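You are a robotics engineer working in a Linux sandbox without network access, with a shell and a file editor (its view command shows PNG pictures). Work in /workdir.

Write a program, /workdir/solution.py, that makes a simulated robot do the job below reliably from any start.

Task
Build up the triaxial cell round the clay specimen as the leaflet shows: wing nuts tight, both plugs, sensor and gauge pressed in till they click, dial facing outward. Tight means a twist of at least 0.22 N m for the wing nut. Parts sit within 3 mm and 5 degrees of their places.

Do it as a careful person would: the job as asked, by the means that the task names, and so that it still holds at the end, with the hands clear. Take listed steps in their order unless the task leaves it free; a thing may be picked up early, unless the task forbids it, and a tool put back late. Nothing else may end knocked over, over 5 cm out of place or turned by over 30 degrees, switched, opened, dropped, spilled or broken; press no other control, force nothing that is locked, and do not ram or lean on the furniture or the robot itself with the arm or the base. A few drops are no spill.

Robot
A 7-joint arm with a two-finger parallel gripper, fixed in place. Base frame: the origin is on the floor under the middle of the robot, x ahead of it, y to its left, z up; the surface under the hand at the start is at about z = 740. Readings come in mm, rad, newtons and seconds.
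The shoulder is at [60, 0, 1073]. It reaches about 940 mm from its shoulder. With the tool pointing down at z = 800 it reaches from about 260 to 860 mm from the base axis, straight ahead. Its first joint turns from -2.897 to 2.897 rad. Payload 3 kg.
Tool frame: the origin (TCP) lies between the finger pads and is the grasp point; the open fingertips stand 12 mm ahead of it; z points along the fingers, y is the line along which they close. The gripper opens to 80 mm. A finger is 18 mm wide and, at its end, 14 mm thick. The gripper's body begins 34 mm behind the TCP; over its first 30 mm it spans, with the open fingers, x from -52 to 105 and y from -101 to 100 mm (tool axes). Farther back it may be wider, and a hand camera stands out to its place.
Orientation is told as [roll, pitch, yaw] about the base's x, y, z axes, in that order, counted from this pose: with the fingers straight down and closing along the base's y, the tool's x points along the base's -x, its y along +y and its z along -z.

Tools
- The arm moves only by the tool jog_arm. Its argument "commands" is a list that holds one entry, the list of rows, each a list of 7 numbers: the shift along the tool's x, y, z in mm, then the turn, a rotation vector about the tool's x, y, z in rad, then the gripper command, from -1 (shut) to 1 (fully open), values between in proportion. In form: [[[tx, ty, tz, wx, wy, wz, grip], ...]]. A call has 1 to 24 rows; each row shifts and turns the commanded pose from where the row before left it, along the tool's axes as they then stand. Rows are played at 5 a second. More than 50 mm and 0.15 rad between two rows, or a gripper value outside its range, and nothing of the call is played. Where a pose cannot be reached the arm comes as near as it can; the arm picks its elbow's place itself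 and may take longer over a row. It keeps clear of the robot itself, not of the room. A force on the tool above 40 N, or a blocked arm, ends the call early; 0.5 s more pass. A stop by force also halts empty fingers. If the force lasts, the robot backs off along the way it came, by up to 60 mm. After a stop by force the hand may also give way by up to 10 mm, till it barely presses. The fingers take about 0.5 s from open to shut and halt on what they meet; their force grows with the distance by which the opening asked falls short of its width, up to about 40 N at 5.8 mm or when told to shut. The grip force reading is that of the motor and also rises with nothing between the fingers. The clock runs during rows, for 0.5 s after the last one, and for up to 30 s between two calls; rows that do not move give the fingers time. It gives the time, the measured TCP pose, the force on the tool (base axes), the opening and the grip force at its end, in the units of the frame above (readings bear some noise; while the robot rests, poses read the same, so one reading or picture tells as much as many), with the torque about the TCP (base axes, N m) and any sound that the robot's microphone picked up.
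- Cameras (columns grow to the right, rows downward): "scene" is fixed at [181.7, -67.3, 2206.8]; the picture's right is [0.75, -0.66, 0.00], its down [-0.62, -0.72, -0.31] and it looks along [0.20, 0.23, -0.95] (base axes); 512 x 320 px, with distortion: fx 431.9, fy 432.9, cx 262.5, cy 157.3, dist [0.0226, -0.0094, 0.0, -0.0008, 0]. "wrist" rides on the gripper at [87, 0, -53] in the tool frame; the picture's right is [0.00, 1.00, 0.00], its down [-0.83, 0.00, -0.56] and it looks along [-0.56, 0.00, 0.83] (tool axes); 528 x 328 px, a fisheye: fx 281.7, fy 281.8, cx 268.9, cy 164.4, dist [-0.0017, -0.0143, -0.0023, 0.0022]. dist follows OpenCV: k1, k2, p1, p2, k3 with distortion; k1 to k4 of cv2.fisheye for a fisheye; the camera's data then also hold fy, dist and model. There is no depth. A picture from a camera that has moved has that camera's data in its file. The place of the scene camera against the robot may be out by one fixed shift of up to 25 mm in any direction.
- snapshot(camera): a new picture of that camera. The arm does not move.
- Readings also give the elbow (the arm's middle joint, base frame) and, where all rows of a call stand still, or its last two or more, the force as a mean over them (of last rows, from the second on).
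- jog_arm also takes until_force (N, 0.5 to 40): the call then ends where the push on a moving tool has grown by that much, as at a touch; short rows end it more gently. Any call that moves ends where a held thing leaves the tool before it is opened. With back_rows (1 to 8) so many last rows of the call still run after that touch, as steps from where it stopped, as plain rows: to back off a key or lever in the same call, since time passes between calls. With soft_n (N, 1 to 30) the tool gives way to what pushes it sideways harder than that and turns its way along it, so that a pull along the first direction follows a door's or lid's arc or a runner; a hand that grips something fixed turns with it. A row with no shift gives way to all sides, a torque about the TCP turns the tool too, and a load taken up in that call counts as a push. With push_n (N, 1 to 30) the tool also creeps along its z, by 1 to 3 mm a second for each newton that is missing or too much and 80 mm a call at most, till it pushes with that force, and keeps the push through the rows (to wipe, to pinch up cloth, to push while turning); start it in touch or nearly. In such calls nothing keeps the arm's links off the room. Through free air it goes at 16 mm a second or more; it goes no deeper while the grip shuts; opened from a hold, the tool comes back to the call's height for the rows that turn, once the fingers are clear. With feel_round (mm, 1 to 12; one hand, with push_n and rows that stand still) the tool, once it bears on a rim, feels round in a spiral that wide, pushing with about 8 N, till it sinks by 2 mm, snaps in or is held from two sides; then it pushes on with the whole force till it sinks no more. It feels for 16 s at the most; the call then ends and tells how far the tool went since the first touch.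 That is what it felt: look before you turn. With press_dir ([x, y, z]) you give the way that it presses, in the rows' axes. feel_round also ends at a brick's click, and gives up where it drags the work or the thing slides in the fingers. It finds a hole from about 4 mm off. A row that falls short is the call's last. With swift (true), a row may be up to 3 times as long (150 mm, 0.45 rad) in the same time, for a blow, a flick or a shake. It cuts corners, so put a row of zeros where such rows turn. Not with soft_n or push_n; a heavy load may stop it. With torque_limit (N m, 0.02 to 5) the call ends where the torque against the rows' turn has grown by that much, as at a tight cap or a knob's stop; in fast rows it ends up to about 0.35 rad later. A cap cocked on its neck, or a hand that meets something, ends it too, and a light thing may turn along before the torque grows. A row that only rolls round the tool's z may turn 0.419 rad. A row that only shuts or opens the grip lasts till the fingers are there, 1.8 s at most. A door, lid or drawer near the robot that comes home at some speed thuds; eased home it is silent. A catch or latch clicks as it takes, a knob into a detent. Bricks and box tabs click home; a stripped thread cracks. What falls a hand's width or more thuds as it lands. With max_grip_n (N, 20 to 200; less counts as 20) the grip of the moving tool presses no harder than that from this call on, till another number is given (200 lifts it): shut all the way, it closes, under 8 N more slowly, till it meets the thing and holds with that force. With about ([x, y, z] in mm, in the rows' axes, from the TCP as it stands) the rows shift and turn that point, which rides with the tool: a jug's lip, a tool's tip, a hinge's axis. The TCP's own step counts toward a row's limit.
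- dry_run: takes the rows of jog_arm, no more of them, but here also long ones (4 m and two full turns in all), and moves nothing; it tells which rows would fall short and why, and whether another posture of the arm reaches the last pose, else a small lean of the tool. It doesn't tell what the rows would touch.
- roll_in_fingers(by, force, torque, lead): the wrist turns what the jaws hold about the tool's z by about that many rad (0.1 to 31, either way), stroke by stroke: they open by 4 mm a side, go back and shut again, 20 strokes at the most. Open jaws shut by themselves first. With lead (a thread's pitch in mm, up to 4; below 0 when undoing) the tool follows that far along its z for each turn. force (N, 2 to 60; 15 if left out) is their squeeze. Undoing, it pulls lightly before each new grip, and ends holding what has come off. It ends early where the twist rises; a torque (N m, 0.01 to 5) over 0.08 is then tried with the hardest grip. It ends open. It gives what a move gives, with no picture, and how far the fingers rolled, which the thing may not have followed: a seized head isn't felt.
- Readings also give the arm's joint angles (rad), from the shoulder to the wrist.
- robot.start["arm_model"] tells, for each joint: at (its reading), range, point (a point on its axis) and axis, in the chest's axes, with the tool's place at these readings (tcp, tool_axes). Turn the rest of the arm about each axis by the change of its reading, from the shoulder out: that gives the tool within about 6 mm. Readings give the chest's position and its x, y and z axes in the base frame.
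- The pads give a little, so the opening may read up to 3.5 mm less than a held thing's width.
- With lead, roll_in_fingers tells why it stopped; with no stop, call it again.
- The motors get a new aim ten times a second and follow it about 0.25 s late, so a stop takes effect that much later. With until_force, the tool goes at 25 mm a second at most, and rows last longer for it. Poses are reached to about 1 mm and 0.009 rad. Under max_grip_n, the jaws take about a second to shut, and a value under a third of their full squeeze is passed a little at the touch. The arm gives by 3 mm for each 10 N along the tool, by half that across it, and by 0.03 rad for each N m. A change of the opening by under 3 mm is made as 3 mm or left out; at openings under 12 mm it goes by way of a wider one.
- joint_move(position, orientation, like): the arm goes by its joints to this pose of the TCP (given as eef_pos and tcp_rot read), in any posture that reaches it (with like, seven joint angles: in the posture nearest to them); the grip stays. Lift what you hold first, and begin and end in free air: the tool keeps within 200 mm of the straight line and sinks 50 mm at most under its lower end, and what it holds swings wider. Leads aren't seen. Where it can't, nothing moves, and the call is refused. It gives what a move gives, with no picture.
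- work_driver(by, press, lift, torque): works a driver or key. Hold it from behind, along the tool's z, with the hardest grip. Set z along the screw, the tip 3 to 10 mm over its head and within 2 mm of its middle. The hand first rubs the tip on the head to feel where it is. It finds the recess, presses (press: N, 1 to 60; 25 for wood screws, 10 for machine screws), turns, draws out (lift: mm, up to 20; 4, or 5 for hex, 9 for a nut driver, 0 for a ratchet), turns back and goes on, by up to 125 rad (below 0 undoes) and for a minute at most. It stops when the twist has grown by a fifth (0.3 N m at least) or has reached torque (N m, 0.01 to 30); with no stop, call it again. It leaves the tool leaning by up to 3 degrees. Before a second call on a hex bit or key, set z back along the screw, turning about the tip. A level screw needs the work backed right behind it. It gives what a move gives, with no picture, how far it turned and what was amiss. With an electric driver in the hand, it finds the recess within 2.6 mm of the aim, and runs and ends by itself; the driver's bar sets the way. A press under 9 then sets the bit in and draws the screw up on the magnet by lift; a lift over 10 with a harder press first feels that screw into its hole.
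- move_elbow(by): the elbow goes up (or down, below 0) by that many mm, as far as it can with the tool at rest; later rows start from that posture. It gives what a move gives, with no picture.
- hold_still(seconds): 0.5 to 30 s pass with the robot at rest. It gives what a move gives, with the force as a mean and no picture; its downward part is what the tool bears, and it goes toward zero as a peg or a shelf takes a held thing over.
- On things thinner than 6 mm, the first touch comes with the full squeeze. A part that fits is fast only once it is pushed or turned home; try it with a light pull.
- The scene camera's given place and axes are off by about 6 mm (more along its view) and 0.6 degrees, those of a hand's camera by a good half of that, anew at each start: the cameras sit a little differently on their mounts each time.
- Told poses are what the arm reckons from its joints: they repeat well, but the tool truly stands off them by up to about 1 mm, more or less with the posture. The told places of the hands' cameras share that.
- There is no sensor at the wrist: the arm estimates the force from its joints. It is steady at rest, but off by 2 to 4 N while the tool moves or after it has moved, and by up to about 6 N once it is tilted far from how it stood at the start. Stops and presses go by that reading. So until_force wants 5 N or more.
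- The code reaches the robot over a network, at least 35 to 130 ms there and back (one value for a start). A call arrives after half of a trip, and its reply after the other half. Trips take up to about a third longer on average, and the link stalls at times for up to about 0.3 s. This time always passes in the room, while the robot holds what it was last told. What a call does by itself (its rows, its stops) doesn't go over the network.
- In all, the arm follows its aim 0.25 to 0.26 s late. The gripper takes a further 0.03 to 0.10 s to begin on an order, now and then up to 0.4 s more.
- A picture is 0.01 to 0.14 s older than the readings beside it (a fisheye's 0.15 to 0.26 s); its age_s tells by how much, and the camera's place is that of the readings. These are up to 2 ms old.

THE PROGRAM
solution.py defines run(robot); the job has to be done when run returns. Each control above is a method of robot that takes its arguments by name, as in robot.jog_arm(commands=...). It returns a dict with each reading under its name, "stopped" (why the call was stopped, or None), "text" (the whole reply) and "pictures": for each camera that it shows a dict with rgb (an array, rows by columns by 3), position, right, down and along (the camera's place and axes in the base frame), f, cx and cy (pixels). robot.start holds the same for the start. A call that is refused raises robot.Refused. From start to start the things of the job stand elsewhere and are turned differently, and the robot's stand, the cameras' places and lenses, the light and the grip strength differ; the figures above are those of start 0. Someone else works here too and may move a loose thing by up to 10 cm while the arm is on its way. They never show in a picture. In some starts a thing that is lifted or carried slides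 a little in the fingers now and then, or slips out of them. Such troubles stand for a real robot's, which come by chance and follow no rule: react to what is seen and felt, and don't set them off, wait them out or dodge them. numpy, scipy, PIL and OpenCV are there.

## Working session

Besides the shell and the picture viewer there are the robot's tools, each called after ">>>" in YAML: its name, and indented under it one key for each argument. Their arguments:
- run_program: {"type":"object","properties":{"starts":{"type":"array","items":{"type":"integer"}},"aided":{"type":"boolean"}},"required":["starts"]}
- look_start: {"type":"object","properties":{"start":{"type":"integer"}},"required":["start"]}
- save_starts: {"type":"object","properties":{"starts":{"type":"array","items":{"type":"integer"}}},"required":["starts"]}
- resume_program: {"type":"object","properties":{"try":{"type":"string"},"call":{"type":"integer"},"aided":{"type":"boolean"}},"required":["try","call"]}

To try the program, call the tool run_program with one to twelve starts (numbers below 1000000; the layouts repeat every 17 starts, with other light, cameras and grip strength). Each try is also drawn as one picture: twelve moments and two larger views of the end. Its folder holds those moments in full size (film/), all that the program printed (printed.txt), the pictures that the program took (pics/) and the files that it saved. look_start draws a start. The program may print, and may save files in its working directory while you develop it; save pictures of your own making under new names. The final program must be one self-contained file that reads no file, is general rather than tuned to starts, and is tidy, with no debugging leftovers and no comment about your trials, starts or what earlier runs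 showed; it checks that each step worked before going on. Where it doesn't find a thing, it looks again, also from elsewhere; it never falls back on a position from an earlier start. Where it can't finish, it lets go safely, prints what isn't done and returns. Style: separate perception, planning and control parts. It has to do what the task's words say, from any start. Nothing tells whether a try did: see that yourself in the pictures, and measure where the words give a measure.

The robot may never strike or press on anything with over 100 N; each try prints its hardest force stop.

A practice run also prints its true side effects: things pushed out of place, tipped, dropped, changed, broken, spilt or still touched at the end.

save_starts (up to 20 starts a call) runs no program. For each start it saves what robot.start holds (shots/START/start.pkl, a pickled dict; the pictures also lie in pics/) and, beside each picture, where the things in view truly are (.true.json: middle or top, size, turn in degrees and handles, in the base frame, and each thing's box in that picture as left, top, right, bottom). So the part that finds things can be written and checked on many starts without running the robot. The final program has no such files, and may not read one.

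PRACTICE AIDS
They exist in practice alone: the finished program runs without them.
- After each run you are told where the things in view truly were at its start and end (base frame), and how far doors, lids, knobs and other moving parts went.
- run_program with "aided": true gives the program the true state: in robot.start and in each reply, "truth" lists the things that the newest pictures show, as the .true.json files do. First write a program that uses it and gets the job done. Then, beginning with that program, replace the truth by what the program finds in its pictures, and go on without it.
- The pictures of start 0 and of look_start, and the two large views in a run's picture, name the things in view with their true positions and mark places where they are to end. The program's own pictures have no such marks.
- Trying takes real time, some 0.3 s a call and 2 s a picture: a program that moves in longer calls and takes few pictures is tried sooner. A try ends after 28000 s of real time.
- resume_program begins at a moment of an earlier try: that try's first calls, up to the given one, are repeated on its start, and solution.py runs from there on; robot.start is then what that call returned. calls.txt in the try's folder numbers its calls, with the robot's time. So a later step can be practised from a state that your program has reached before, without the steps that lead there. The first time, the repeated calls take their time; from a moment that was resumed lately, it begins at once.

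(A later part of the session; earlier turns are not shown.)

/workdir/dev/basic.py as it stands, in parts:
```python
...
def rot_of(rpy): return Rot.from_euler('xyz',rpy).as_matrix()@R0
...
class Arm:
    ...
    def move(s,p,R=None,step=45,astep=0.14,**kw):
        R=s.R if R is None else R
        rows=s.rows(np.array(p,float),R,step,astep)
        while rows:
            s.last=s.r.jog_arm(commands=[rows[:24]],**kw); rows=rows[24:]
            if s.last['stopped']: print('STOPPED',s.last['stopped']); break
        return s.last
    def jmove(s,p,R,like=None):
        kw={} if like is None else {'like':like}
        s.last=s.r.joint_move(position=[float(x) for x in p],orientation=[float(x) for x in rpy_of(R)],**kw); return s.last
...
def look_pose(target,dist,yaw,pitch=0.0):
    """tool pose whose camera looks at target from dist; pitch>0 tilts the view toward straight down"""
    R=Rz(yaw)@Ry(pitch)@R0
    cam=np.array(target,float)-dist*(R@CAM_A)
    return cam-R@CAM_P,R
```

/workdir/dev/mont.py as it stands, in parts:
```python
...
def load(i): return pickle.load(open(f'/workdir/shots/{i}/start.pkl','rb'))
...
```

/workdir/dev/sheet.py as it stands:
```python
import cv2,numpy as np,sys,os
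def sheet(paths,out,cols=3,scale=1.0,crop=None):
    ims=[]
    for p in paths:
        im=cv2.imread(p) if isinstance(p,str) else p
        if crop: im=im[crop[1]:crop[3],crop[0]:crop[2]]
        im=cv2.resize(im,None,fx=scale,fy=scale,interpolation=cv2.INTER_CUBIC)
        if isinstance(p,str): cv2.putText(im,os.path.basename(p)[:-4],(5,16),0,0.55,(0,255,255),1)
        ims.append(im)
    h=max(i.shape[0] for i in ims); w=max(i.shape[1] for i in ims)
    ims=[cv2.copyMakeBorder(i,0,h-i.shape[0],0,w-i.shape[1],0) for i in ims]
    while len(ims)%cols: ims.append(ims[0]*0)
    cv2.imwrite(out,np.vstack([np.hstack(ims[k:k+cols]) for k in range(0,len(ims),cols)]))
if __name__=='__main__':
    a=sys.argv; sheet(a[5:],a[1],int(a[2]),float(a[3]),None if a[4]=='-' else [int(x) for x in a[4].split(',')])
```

View /workdir/dev/a.png

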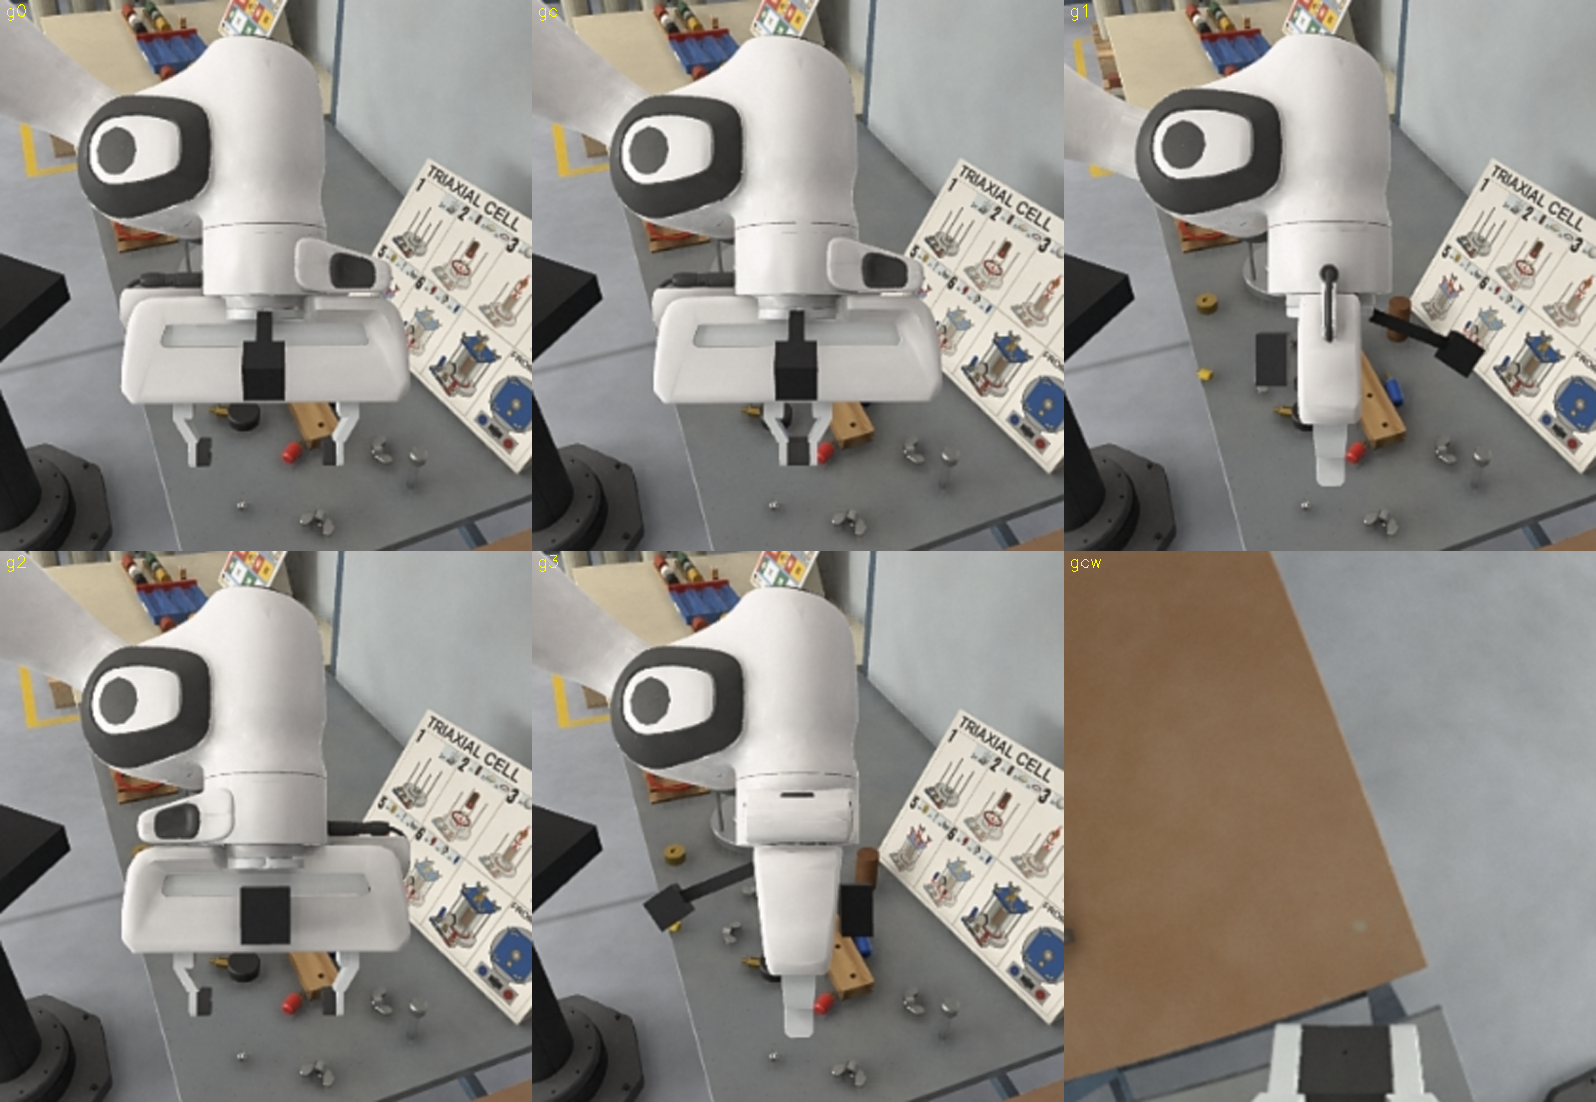

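```bash
cd /workdir
python3 dev/sheet.py dev/a.png 2 5 40,225,200,328 shots/0/pics/000_wrist.png shots/3/pics/000_wrist.png runs/003_start0/leaf2.png runs/004_start0/head1.png; python3 dev/sheet.py dev/b.png 1 6 200,225,340,328 runs/005_start4/gcw.png
```

```text
(no output)
```

>>> save_starts:
  starts: [17,18,19,20,21,22,23,24,25,26,27,28,29,30,31,32,33]

```text
shots/17: start.pkl, pics/000_scene.true.json, pics/000_wrist.true.json
shots/18: start.pkl, pics/000_scene.true.json, pics/000_wrist.true.json
shots/19: start.pkl, pics/000_scene.true.json, pics/000_wrist.true.json
shots/20: start.pkl, pics/000_scene.true.json, pics/000_wrist.true.json
shots/21: start.pkl, pics/000_scene.true.json, pics/000_wrist.true.json
shots/22: start.pkl, pics/000_scene.true.json, pics/000_wrist.true.json
shots/23: start.pkl, pics/000_scene.true.json, pics/000_wrist.true.json
shots/24: start.pkl, pics/000_scene.true.json, pics/000_wrist.true.json
shots/25: start.pkl, pics/000_scene.true.json, pics/000_wrist.true.json
shots/26: start.pkl, pics/000_scene.true.json, pics/000_wrist.true.json
shots/27: start.pkl, pics/000_scene.true.json, pics/000_wrist.true.json
shots/28: start.pkl, pics/000_scene.true.json, pics/000_wrist.true.json
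shots/29: start.pkl, pics/000_scene.true.json, pics/000_wrist.true.json
shots/30: start.pkl, pics/000_scene.true.json, pics/000_wrist.true.json
shots/31: start.pkl, pics/000_scene.true.json, pics/000_wrist.true.json
shots/32: start.pkl, pics/000_scene.true.json, pics/000_wrist.true.json
shots/33: start.pkl, pics/000_scene.true.json, pics/000_wrist.true.json
```

View /workdir/dev/a.png

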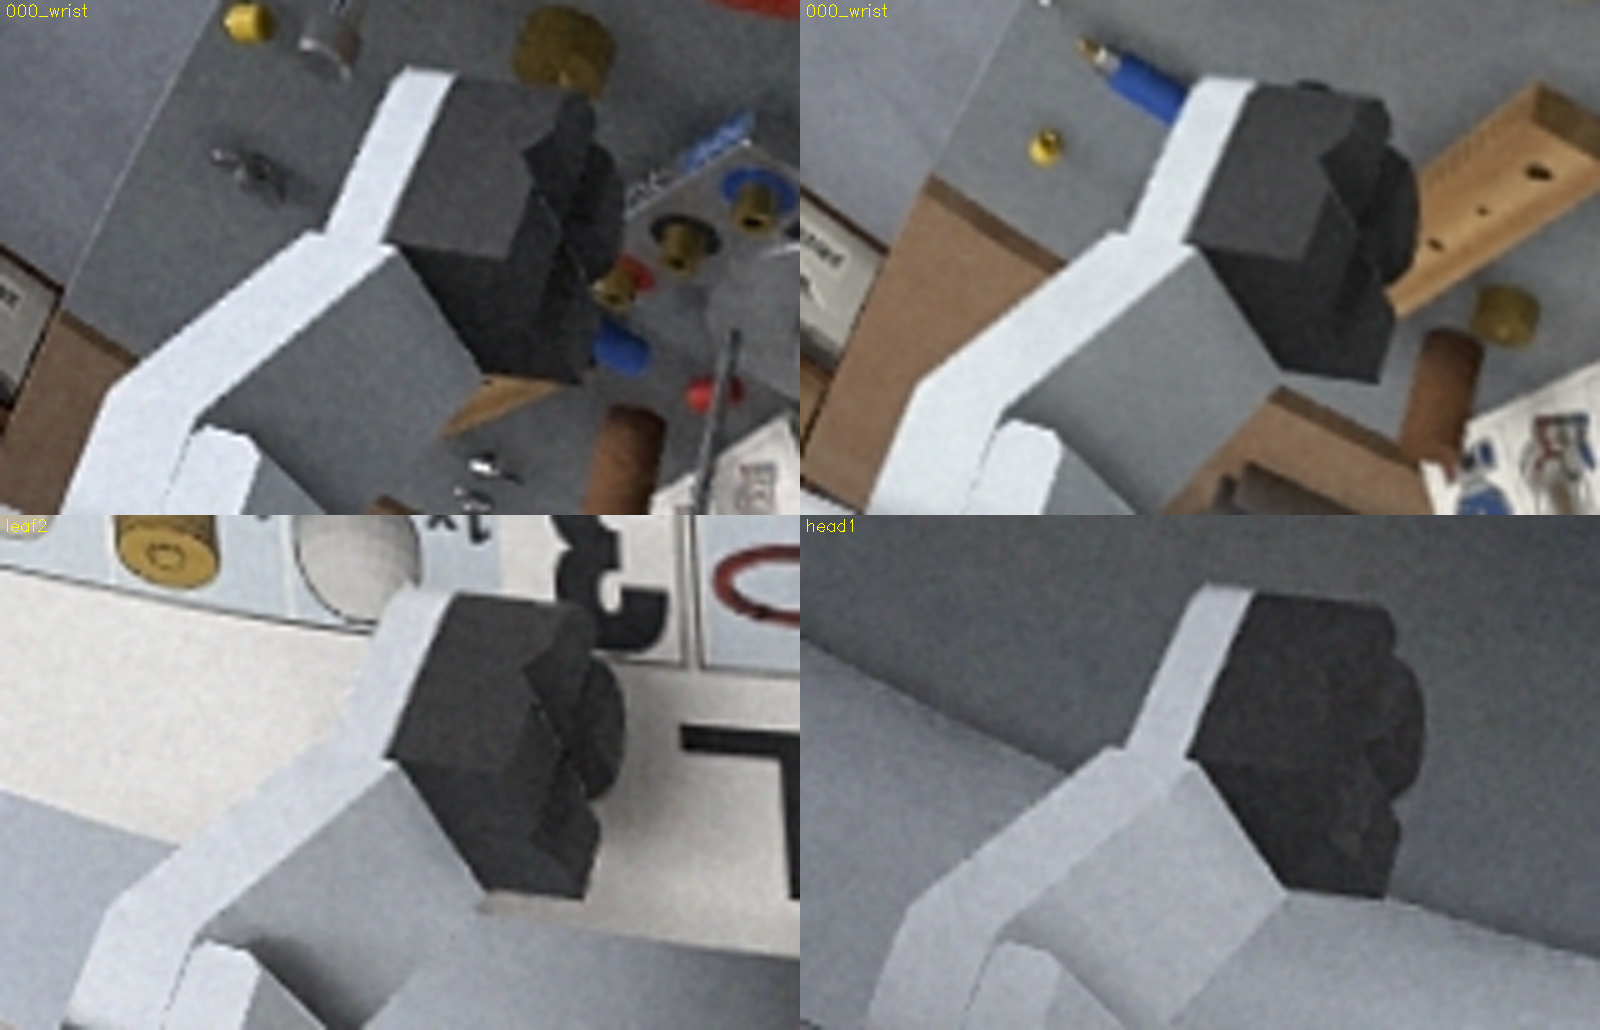

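View /workdir/dev/b.png

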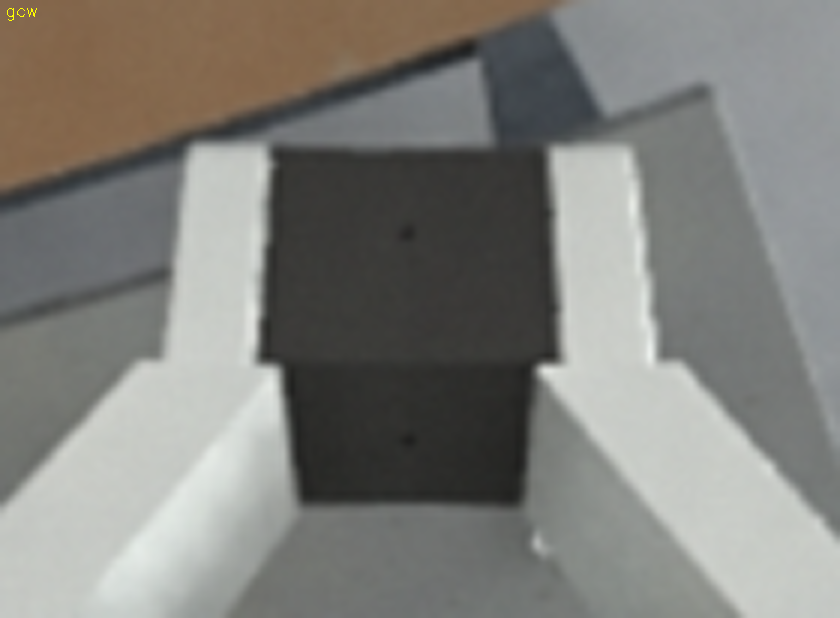

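```bash
cd /workdir && python3 - <<'E'
import json,pickle,numpy as np
allt={}
for i in range(34):
    seen={}
    for c in ('scene','wrist'):
        for t in json.load(open(f'shots/{i}/pics/000_{c}.true.json'))['things']: seen[(t['name'],tuple(t['centre']),t['yaw'])]=t
    allt[i]=seen
for i in range(17):
    a,b=set(allt[i]),set(allt[i+17])
    s=[pickle.load(open(f'shots/{j}/start.pkl','rb')) for j in (i,i+17)]
    print(i,len(a&b),[x[0] for x in a-b],[x[0] for x in b-a],s[0]['eef_pos'],s[1]['eef_pos'],s[1]['pictures']['scene']['position'],[ (q['pictures']['wrist']['f'],q['pictures']['wrist']['cx'],q['pictures']['wrist']['cy']) for q in s][1])
print({t['name']:t['size'] for s in allt.values() for t in s.values()})
E
python3 - <<'E'
import sys; sys.path.insert(0,'/workdir/dev')
from sheet import sheet
sheet([f'/workdir/shots/{i}/pics/000_wrist.png' for i in (1,2,5,6,8,10,11,12,13,16,19,27)],'/workdir/dev/a.png',3)
E
```

```text
0 15 ['pressure gauge'] ['steel ball'] [43.1, 540.2, 1035.7] [202.2, 509.9, 1060.4] [-418.2  450.1 1455.3] (281.7, 268.9, 164.4)
1 13 ['brass loading cap', 'wing nut', 'clay specimen'] ['brass loading cap', 'wing nut', 'clay specimen'] [547.4, -59.9, 1063.9] [380.2, 125.6, 1064.2] [ 365.8 -204.6 2165.6] (281.7, 268.9, 164.4)
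2 14 ['wing nut', 'yellow vent plug'] ['yellow vent plug', 'wing nut'] [386.3, 264.0, 1030.9] [368.7, 315.7, 1005.4] [ -15.1  -57.2 2197.6] (281.7, 268.9, 164.4)
3 13 ['pressure gauge', 'cell base', 'clay specimen'] ['steel ball', 'cell base', 'clay specimen'] [216.0, 516.0, 1084.7] [83.2, 398.0, 1019.7] [ 138.1  122.8 1867.3] (281.7, 268.9, 164.4)
4 13 ['porous disc', 'steel ball', 'loading ram'] ['porous disc', 'loading ram', 'pressure gauge'] [168.6, 360.8, 1061.0] [82.4, 398.0, 1045.2] [ 232.8  -37.3 1867.9] (281.7, 268.9, 164.4)
5 15 ['steel ball'] ['pressure gauge'] [377.0, 272.6, 1087.4] [120.1, 383.7, 1080.6] [ 366.7   55.8 1911. ] (281.7, 268.9, 164.4)
6 16 [] [] [433.1, 197.8, 1034.2] [232.4, 495.8, 1002.9] [ 511.  -256.8 2230.8] (281.7, 268.9, 164.4)
7 16 [] [] [216.1, 508.8, 1092.8] [325.0, 445.9, 1083.8] [ 533.8  -69.9 1823.6] (281.7, 268.9, 164.4)
8 14 ['porous disc', 'brass loading cap'] ['porous disc', 'brass loading cap'] [338.3, 347.6, 1077.3] [405.8, 229.1, 1001.7] [ 309.7  205.6 1865.5] (281.7, 268.9, 164.4)
9 14 ['blue cell head', 'wing nut'] ['blue cell head', 'wing nut'] [182.2, 528.1, 994.9] [478.1, 80.8, 1055.0] [ 417.6   39.6 1905.4] (281.7, 268.9, 164.4)
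10 11 ['loading ram', 'clay specimen', 'wing nut', 'blue cell head', 'porous disc'] ['blue cell head', 'porous disc', 'wing nut', 'loading ram', 'clay specimen'] [506.1, -14.3, 1094.7] [346.1, 387.2, 1044.3] [ 335.7 -374.  1877. ] (281.7, 268.9, 164.4)
11 16 [] [] [393.7, 116.0, 1076.4] [433.3, 63.9, 1084.1] [  19.2 -820.4 1548.2] (281.7, 268.9, 164.4)
12 16 [] [] [466.1, -136.2, 1049.7] [298.8, -280.8, 1020.2] [   43.9 -1255.1  1689.6] (281.7, 268.9, 164.4)
13 16 [] [] [362.5, 426.8, 1081.4] [406.4, 108.5, 1001.5] [-389.   476.5 1651.7] (281.7, 268.9, 164.4)
14 16 [] [] [368.7, 315.4, 1074.7] [504.9, -142.5, 1083.0] [ 294.7    7.7 1868. ] (281.7, 268.9, 164.4)
15 11 ['porous disc', 'blue cell head', 'loading ram', 'wing nut', 'pressure gauge'] ['porous disc', 'steel ball', 'blue cell head', 'wing nut', 'loading ram'] [73.7, 546.5, 1010.2] [445.6, 292.7, 1010.8] [ 697.4 -502.5 1525.8] (281.7, 268.9, 164.4)
16 10 ['yellow vent plug', 'red sealing ring', 'pressure gauge', 'cell base', 'clay specimen', 'wing nut'] ['red sealing ring', 'cell base', 'steel ball', 'wing nut', 'yellow vent plug', 'clay specimen'] [461.8, -228.9, 1029.0] [450.8, -179.4, 1039.4] [  40.8 -358.  2206.9] (281.7, 268.9, 164.4)
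{'cell base': [176.0, 228.0, 193.0], 'red sealing ring': [114.0, 114.0, 5.0], 'porous disc': [38.0, 38.0, 7.0], 'clay specimen': [38.0, 38.0, 76.0], 'brass loading cap': [38.0, 38.0, 20.0], 'clear cell wall': [104.0, 104.0, 145.0], 'blue cell head': [132.0, 132.0, 46.0], 'loading ram': [22.0, 22.0, 76.0], 'wing nut': [46.0, 19.0, 24.0], 'yellow vent plug': [16.0, 16.0, 26.0], 'blue pressure sensor': [22.0, 22.0, 64.0], 'pressure gauge': [50.0, 22.0, 79.0], 'steel ball': [14.0, 14.0, 14.0]}
```

View /workdir/dev/a.png

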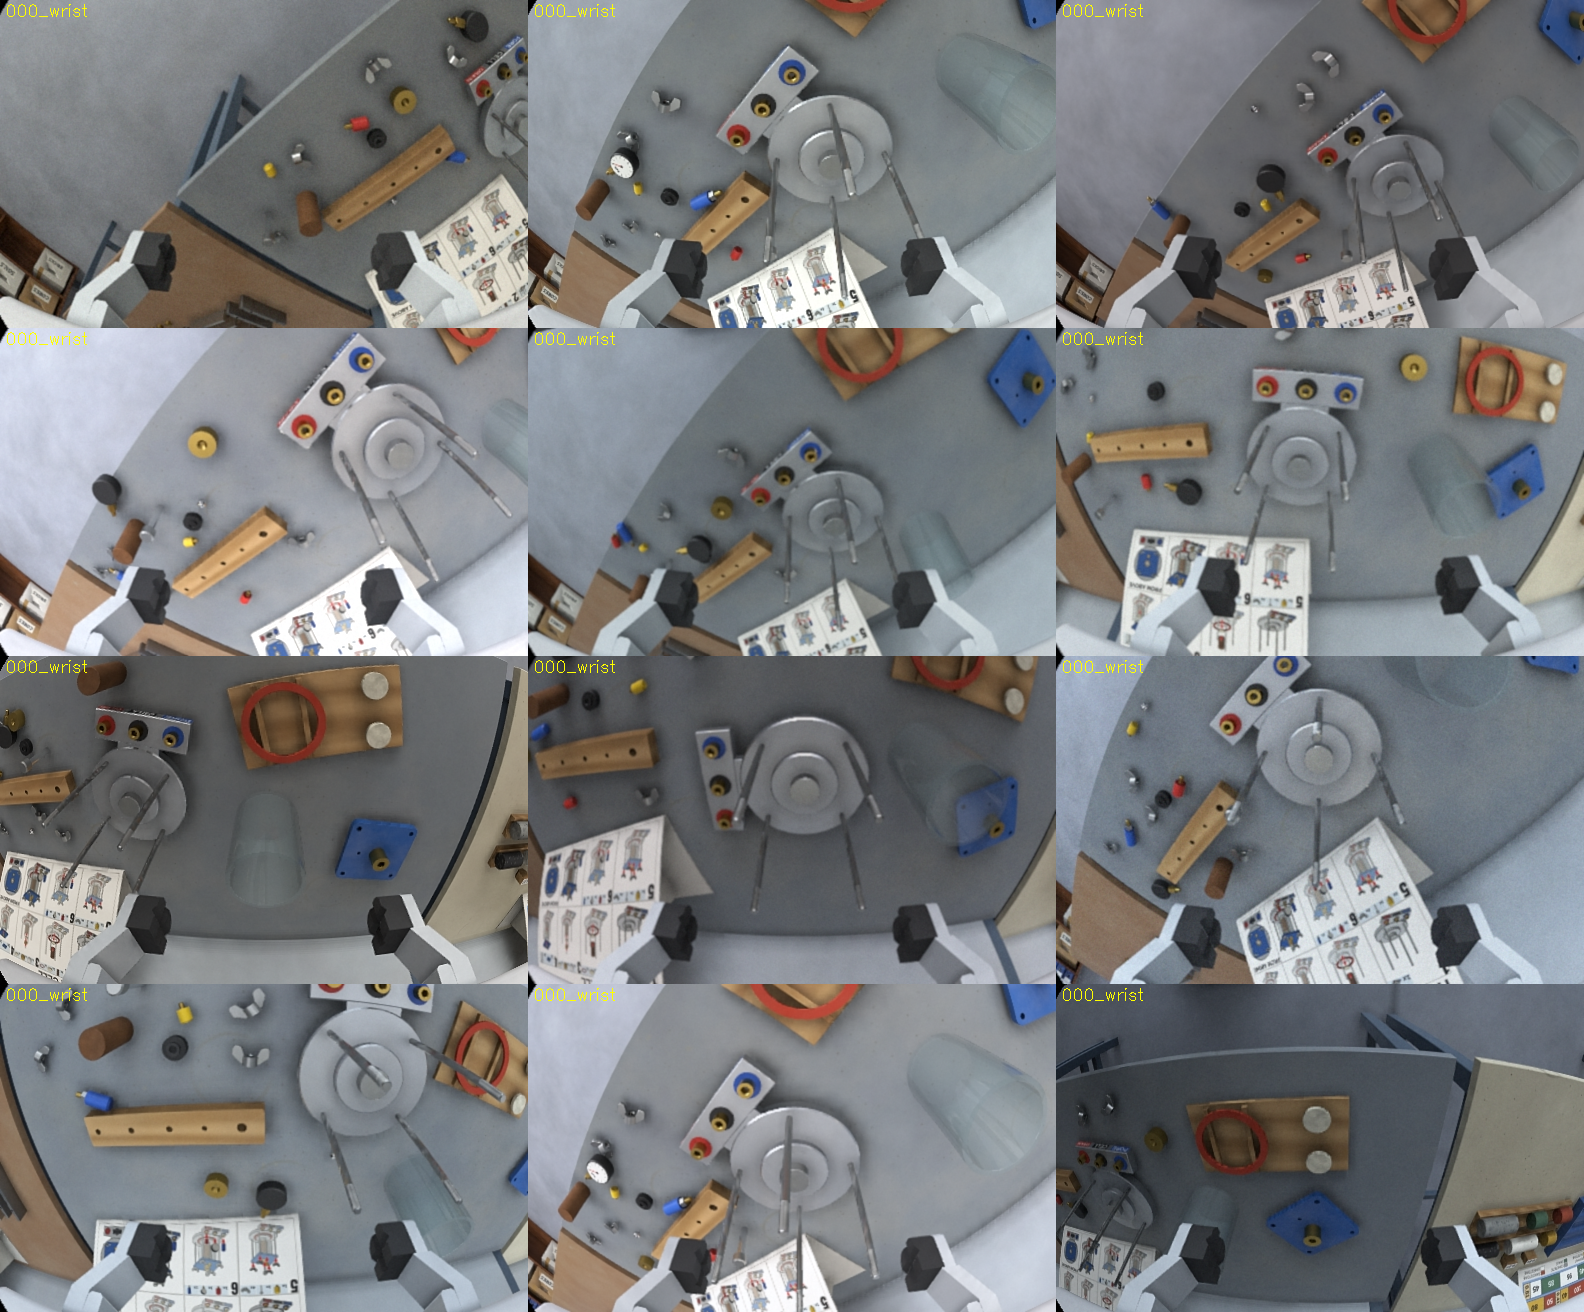

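```bash
cd /workdir && python3 - <<'E'
import sys; sys.path.insert(0,'dev')
from basic import *
np.set_printoptions(precision=4,suppress=True)
for i in (0,1,2,3,20,21):
    s=pickle.load(open(f'shots/{i}/start.pkl','rb')); c=s['pictures']['wrist']; R=rot_of(s['tcp_rot'])
    print(R.T@(c['position']-s['eef_pos']),R.T@c['right'],R.T@c['along'],c['dist'], np.array(s['arm_model']['tcp'])+s['chest position']-np.array(s['eef_pos']), np.array(s['arm_model']['at'])-s['joint angles'])
# zero pose of the arm
s=pickle.load(open(f'shots/1/start.pkl','rb')); m=s['arm_model']
P=np.array(m['point']+[m['tcp']],float); A=np.array(m['axis'],float); T=np.array(m['tool_axes']).T
for j in range(7):
    Rr=Rot.from_rotvec(-m['at'][j]*A[j]/np.linalg.norm(A[j])).as_matrix()
    P[j+1:]=(P[j+1:]-P[j])@Rr.T+P[j]; A[j+1:]=A[j+1:]@Rr.T; T=Rr@T
print(P,A,T)
E
cat > dev/e1.py <<'E'
import json
def run(robot):
    a=Arm(robot)
    B=np.array([525,409,0.])-np.array([math.sin(math.radians(-48)),-math.cos(math.radians(-48)),0])*26
    shots=[]
    def view(n,tg,d,yaw,pitch):
        p,R=look_pose(tg,d,yaw,pitch)
        hi=1030
        near=np.linalg.norm((a.p-p)[:2])<1 
        a.jmove([a.p[0],a.p[1],max(hi,a.p[2])],a.R)
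        try: a.jmove([p[0],p[1],max(hi,p[2])],R,like=[math.atan2(p[1],p[0]-60),0.2,0,1.9,0,1.2,-0.8])
        except robot.Refused as e: print(n,e); return
        a.move(p,R); 
        if a.last['stopped']: print(n)
        l=robot.hold_still(seconds=0.5)
        r=robot.snapshot(camera='wrist')
        shots.append((n,l,r['pictures']['wrist']))
    for k,(dy,pitch,d) in enumerate(((0,0.55,330),(0,0,360),(0,-0.4,380),(1.5,0.2,340),(-1.5,0.2,340),(3.1,0.55,330),(3.1,0.2,350),(0.8,0.3,330),(-0.8,0.3,330),(2.3,0.4,330))):
        view(f'base{k}',[B[0],B[1],800],d,0.72+dy,pitch)
    for n,tg,d,L in (('head',[232,705,755],170,((0,0.5),(0,0),(3.1,0.55),(1.5,0.1),(-1.5,0.1),(0,-0.5))),('tray',[200,455,760],200,((0,0.55),(0,0),(3.1,0.55),(1.5,0),(-1.5,0.3))),
        ('block',[670,144,752],230,((0,0.55),(0,0),(3.1,0.55),(1.5,0.1),(-1.5,0.1))),('nut',[481,99,749],120,((0,0.55),(0,0),(3.1,0.55),(1.5,0),(-1.5,0),(3.1,0),(0.6,-0.35))),
        ('yellow',[362,158,748],150,((0,0.55),(3.1,0.55),(1.5,0.3))),('ram',[298,259,778],190,((0,0),(0.8,0),(-0.5,-0.3),(2.5,0.2))),('wall',[420,577,820],290,((0,0.55),(0,0),(0,-0.3),(3.1,0.55),(-1.5,0.1)))):
        for k,(dy,pitch) in enumerate(L):
            view(f'{n}{k}',tg,d,math.atan2(tg[1],tg[0]-60)+dy,pitch)
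    for k,g in enumerate((0.5,0,-0.5,-1)):
        a.grip=g; a.move(a.p); l=robot.hold_still(seconds=1); shots.append((f'grip{k}',l,robot.snapshot(camera='wrist')['pictures']['wrist']))
    pickle.dump(shots,open('shots.pkl','wb'))
E
cat dev/basic.py dev/e1.py > solution.py
```

```text
[ 86.1075   0.2935 -53.7274] [0.0013 1.     0.002 ] [-0.5644 -0.0009  0.8256] [-0.0017 -0.0143 -0.0023  0.0022] [-0.1  0.  -0.3] [ 0.0001 -0.0008 -0.0009  0.0009  0.0003  0.0007  0.001 ]
[ 85.7  -0.5 -53.8] [ 0.0013  1.     -0.0004] [-0.5633  0.0011  0.8263] [-0.0017 -0.0143 -0.0023  0.0022] [ 0.1 -0.1 -0.1] [ 0.0001 -0.0001  0.0005 -0.0003 -0.0013 -0.0001  0.0001]
[ 86.9006  -0.2262 -53.5   ] [-0.0008  1.     -0.0011] [-0.5629  0.0006  0.8266] [-0.0017 -0.0143 -0.0023  0.0022] [ 0.1  0.1 -0. ] [-0.001   0.0003  0.0005 -0.0003 -0.0002  0.0002  0.0005]
[ 86.3056   0.6822 -53.5   ] [ 0.0021  1.     -0.001 ] [-0.5626  0.0021  0.8267] [-0.0017 -0.0143 -0.0023  0.0022] [-0.1  0.3  0.1] [-0.0002 -0.0003 -0.0004  0.0007  0.0003 -0.0006 -0.0007]
[ 87.3     -0.4928 -53.6011] [0.0001 1.     0.001 ] [-0.5613 -0.0008  0.8276] [-0.0017 -0.0143 -0.0023  0.0022] [0.1 0.  0. ] [-0.0008  0.0001 -0.0009  0.0005  0.0004  0.0001  0.0007]
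[ 86.5076   0.5    -53.7271] [-0.0004  1.      0.0004] [-0.5632 -0.0006  0.8263] [-0.0017 -0.0143 -0.0023  0.0022] [0.  0.  0.3] [ 0.0005 -0.0002 -0.0004 -0.0003  0.0003  0.0002  0.0005]
[[ 60.       0.       0.    ]
 [ 60.       0.       0.    ]
 [ 60.0001   0.0448 315.9911]
 [142.5101  -0.0115 315.9589]
 [ 59.9581  -0.057  699.9271]
 [ 59.9581  -0.057  699.9271]
 [-28.0618   0.0096 806.9201]
 [-28.0678  -0.014  906.9201]] [[ 0.      0.      1.    ]
 [-0.      1.      0.    ]
 [ 0.      0.      1.    ]
 [ 0.0001  1.      0.    ]
 [-0.0001 -0.0001  1.    ]
 [ 0.0001  1.      0.    ]
 [-0.0002 -0.      1.    ]] [[ 1.      0.0002 -0.0002]
 [-0.0002  1.     -0.    ]
 [ 0.0002  0.      1.    ]]
```

>>> run_program:
  starts: [0,17,34]

```text
start 0: the program ran to its end; ended at 307 s after 225 calls; force stops 0; side effects: none; picture: runs/007_start0/film.png
truly, at the start (base frame, mm): cell base middle [525.0, 409.0, 837.0], turned -48.0 degrees; red sealing ring middle [258.0, 420.0, 759.0], turned -30.0 degrees; porous disc middle [128.0, 454.0, 760.0], turned -30.0 degrees; clay specimen middle [702.0, 251.0, 778.0], turned 102.0 degrees; porous disc middle [163.0, 516.0, 760.0], turned -30.0 degrees; brass loading cap middle [358.0, 318.0, 750.0], turned -173.0 degrees; clear cell wall middle [420.0, 577.0, 812.0], turned -26.0 degrees; blue cell head middle [232.0, 705.0, 763.0], turned -21.0 degrees; loading ram middle [298.0, 259.0, 778.0], turned 156.0 degrees; wing nut middle [481.0, 99.0, 749.0], turned 35.0 degrees; wing nut middle [878.0, 74.0, 749.0], turned -13.0 degrees; wing nut middle [758.0, -42.0, 749.0], turned 4.0 degrees; wing nut middle [801.0, 122.0, 749.0], turned -176.0 degrees; yellow vent plug middle [362.0, 158.0,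 748.0], turned -82.0 degrees; blue pressure sensor middle [579.0, 265.0, 751.0], turned -142.0 degrees; pressure gauge middle [453.0, 249.0, 751.0], turned 98.0 degrees
truly, at the end (base frame, mm): cell base middle [525.0, 409.0, 837.0], turned -48.0 degrees; red sealing ring middle [258.0, 420.0, 759.0], turned -30.0 degrees; porous disc middle [128.0, 454.0, 760.0], turned -30.0 degrees; clay specimen middle [702.0, 251.0, 778.0], turned 102.0 degrees; porous disc middle [163.0, 516.0, 760.0], turned -30.0 degrees; brass loading cap middle [358.0, 318.0, 750.0], turned -173.0 degrees; steel ball middle [513.0, 168.0, 747.0], turned -83.0 degrees; clear cell wall middle [420.0, 577.0, 812.0], turned -26.0 degrees; blue cell head middle [232.0, 705.0, 763.0], turned -21.0 degrees; loading ram middle [298.0, 259.0, 778.0], turned 156.0 degrees; wing nut middle [481.0, 99.0, 749.0], turned 35.0 degrees; wing nut middle [878.0, 74.0, 749.0], turned -13.0 degrees; wing nut middle [758.0, -42.0, 749.0], turned 4.0 degrees; wing nut middle [801.0, 122.0, 749.0], turned -176.0 degrees; yellow vent plug middle [362.0, 158.0, 748.0], turned -82.0 degrees; blue pressure sensor middle [579.0, 265.0, 751.0], turned -142.0 degrees
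base0 it found no way there; nothing moved
head0 it found no way there; nothing moved
tray4 it found no way there; nothing moved
wall0 it found no way there; nothing moved

start 17: the program ran to its end; ended at 305 s after 225 calls; force stops 0; side effects: none; picture: runs/007_start17/film.png
truly, at the start (base frame, mm): cell base middle [525.0, 409.0, 837.0], turned -48.0 degrees; red sealing ring middle [258.0, 420.0, 759.0], turned -30.0 degrees; porous disc middle [128.0, 454.0, 760.0], turned -30.0 degrees; clay specimen middle [702.0, 251.0, 778.0], turned 102.0 degrees; porous disc middle [163.0, 516.0, 760.0], turned -30.0 degrees; brass loading cap middle [358.0, 318.0, 750.0], turned -173.0 degrees; steel ball middle [513.0, 168.0, 747.0], turned -83.0 degrees; clear cell wall middle [420.0, 577.0, 812.0], turned -26.0 degrees; blue cell head middle [232.0, 705.0, 763.0], turned -21.0 degrees; loading ram middle [298.0, 259.0, 778.0], turned 156.0 degrees; wing nut middle [481.0, 99.0, 749.0], turned 35.0 degrees; wing nut middle [878.0, 74.0, 749.0], turned -13.0 degrees; wing nut middle [758.0, -42.0, 749.0], turned 4.0 degrees; wing nut middle [801.0, 122.0, 749.0], turned -176.0 degrees; yellow vent plug middle [362.0, 158.0, 748.0], turned -82.0 degrees; blue pressure sensor middle [579.0, 265.0, 751.0], turned -142.0 degrees
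truly, at the end (base frame, mm): cell base middle [525.0, 409.0, 837.0], turned -48.0 degrees; red sealing ring middle [258.0, 420.0, 759.0], turned -30.0 degrees; porous disc middle [128.0, 454.0, 760.0], turned -30.0 degrees; clay specimen middle [702.0, 251.0, 778.0], turned 102.0 degrees; porous disc middle [163.0, 516.0, 760.0], turned -30.0 degrees; brass loading cap middle [358.0, 318.0, 750.0], turned -173.0 degrees; steel ball middle [513.0, 168.0, 747.0], turned -83.0 degrees; clear cell wall middle [420.0, 577.0, 812.0], turned -26.0 degrees; blue cell head middle [271.0, 615.0, 763.0], turned -17.0 degrees; loading ram middle [298.0, 259.0, 778.0], turned 156.0 degrees; wing nut middle [481.0, 99.0, 749.0], turned 35.0 degrees; wing nut middle [878.0, 74.0, 749.0], turned -13.0 degrees; wing nut middle [758.0, -42.0, 749.0], turned 4.0 degrees; wing nut middle [801.0, 122.0, 749.0], turned -176.0 degrees; yellow vent plug middle [362.0, 158.0, 748.0], turned -82.0 degrees; blue pressure sensor middle [579.0, 265.0, 751.0], turned -142.0 degrees
base0 it found no way there; nothing moved
head0 it found no way there; nothing moved
tray4 it found no way there; nothing moved
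wall0 it found no way there; nothing moved

start 34: the program ran to its end; ended at 309 s after 225 calls; force stops 0; side effects: none; picture: runs/007_start34/film.png
truly, at the start (base frame, mm): cell base middle [525.0, 409.0, 837.0], turned -48.0 degrees; red sealing ring middle [258.0, 420.0, 759.0], turned -30.0 degrees; porous disc middle [128.0, 454.0, 760.0], turned -30.0 degrees; clay specimen middle [702.0, 251.0, 778.0], turned 102.0 degrees; porous disc middle [163.0, 516.0, 760.0], turned -30.0 degrees; brass loading cap middle [358.0, 318.0, 750.0], turned -173.0 degrees; steel ball middle [513.0, 168.0, 747.0], turned -83.0 degrees; clear cell wall middle [420.0, 577.0, 812.0], turned -26.0 degrees; blue cell head middle [232.0, 705.0, 763.0], turned -21.0 degrees; loading ram middle [298.0, 259.0, 778.0], turned 156.0 degrees; wing nut middle [481.0, 99.0, 749.0], turned 35.0 degrees; wing nut middle [878.0, 74.0, 749.0], turned -13.0 degrees; wing nut middle [758.0, -42.0, 749.0], turned 4.0 degrees; wing nut middle [801.0, 122.0, 749.0], turned -176.0 degrees; yellow vent plug middle [362.0, 158.0, 748.0], turned -82.0 degrees; blue pressure sensor middle [579.0, 265.0, 751.0], turned -142.0 degrees
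truly, at the end (base frame, mm): cell base middle [525.0, 409.0, 837.0], turned -48.0 degrees; red sealing ring middle [258.0, 420.0, 759.0], turned -30.0 degrees; porous disc middle [128.0, 454.0, 760.0], turned -30.0 degrees; clay specimen middle [702.0, 251.0, 778.0], turned 102.0 degrees; porous disc middle [163.0, 516.0, 760.0], turned -30.0 degrees; brass loading cap middle [358.0, 318.0, 750.0], turned -173.0 degrees; steel ball middle [513.0, 168.0, 747.0], turned -83.0 degrees; clear cell wall middle [420.0, 577.0, 812.0], turned -26.0 degrees; blue cell head middle [232.0, 705.0, 763.0], turned -21.0 degrees; loading ram middle [298.0, 259.0, 778.0], turned 156.0 degrees; wing nut middle [481.0, 99.0, 749.0], turned 35.0 degrees; wing nut middle [878.0, 74.0, 749.0], turned -13.0 degrees; wing nut middle [758.0, -42.0, 749.0], turned 4.0 degrees; wing nut middle [801.0, 122.0, 749.0], turned -176.0 degrees; yellow vent plug middle [362.0, 158.0, 748.0], turned -82.0 degrees; blue pressure sensor middle [579.0, 265.0, 751.0], turned -142.0 degrees
base0 it found no way there; nothing moved
head0 it found no way there; nothing moved
tray4 it found no way there; nothing moved
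wall0 it found no way there; nothing moved
```

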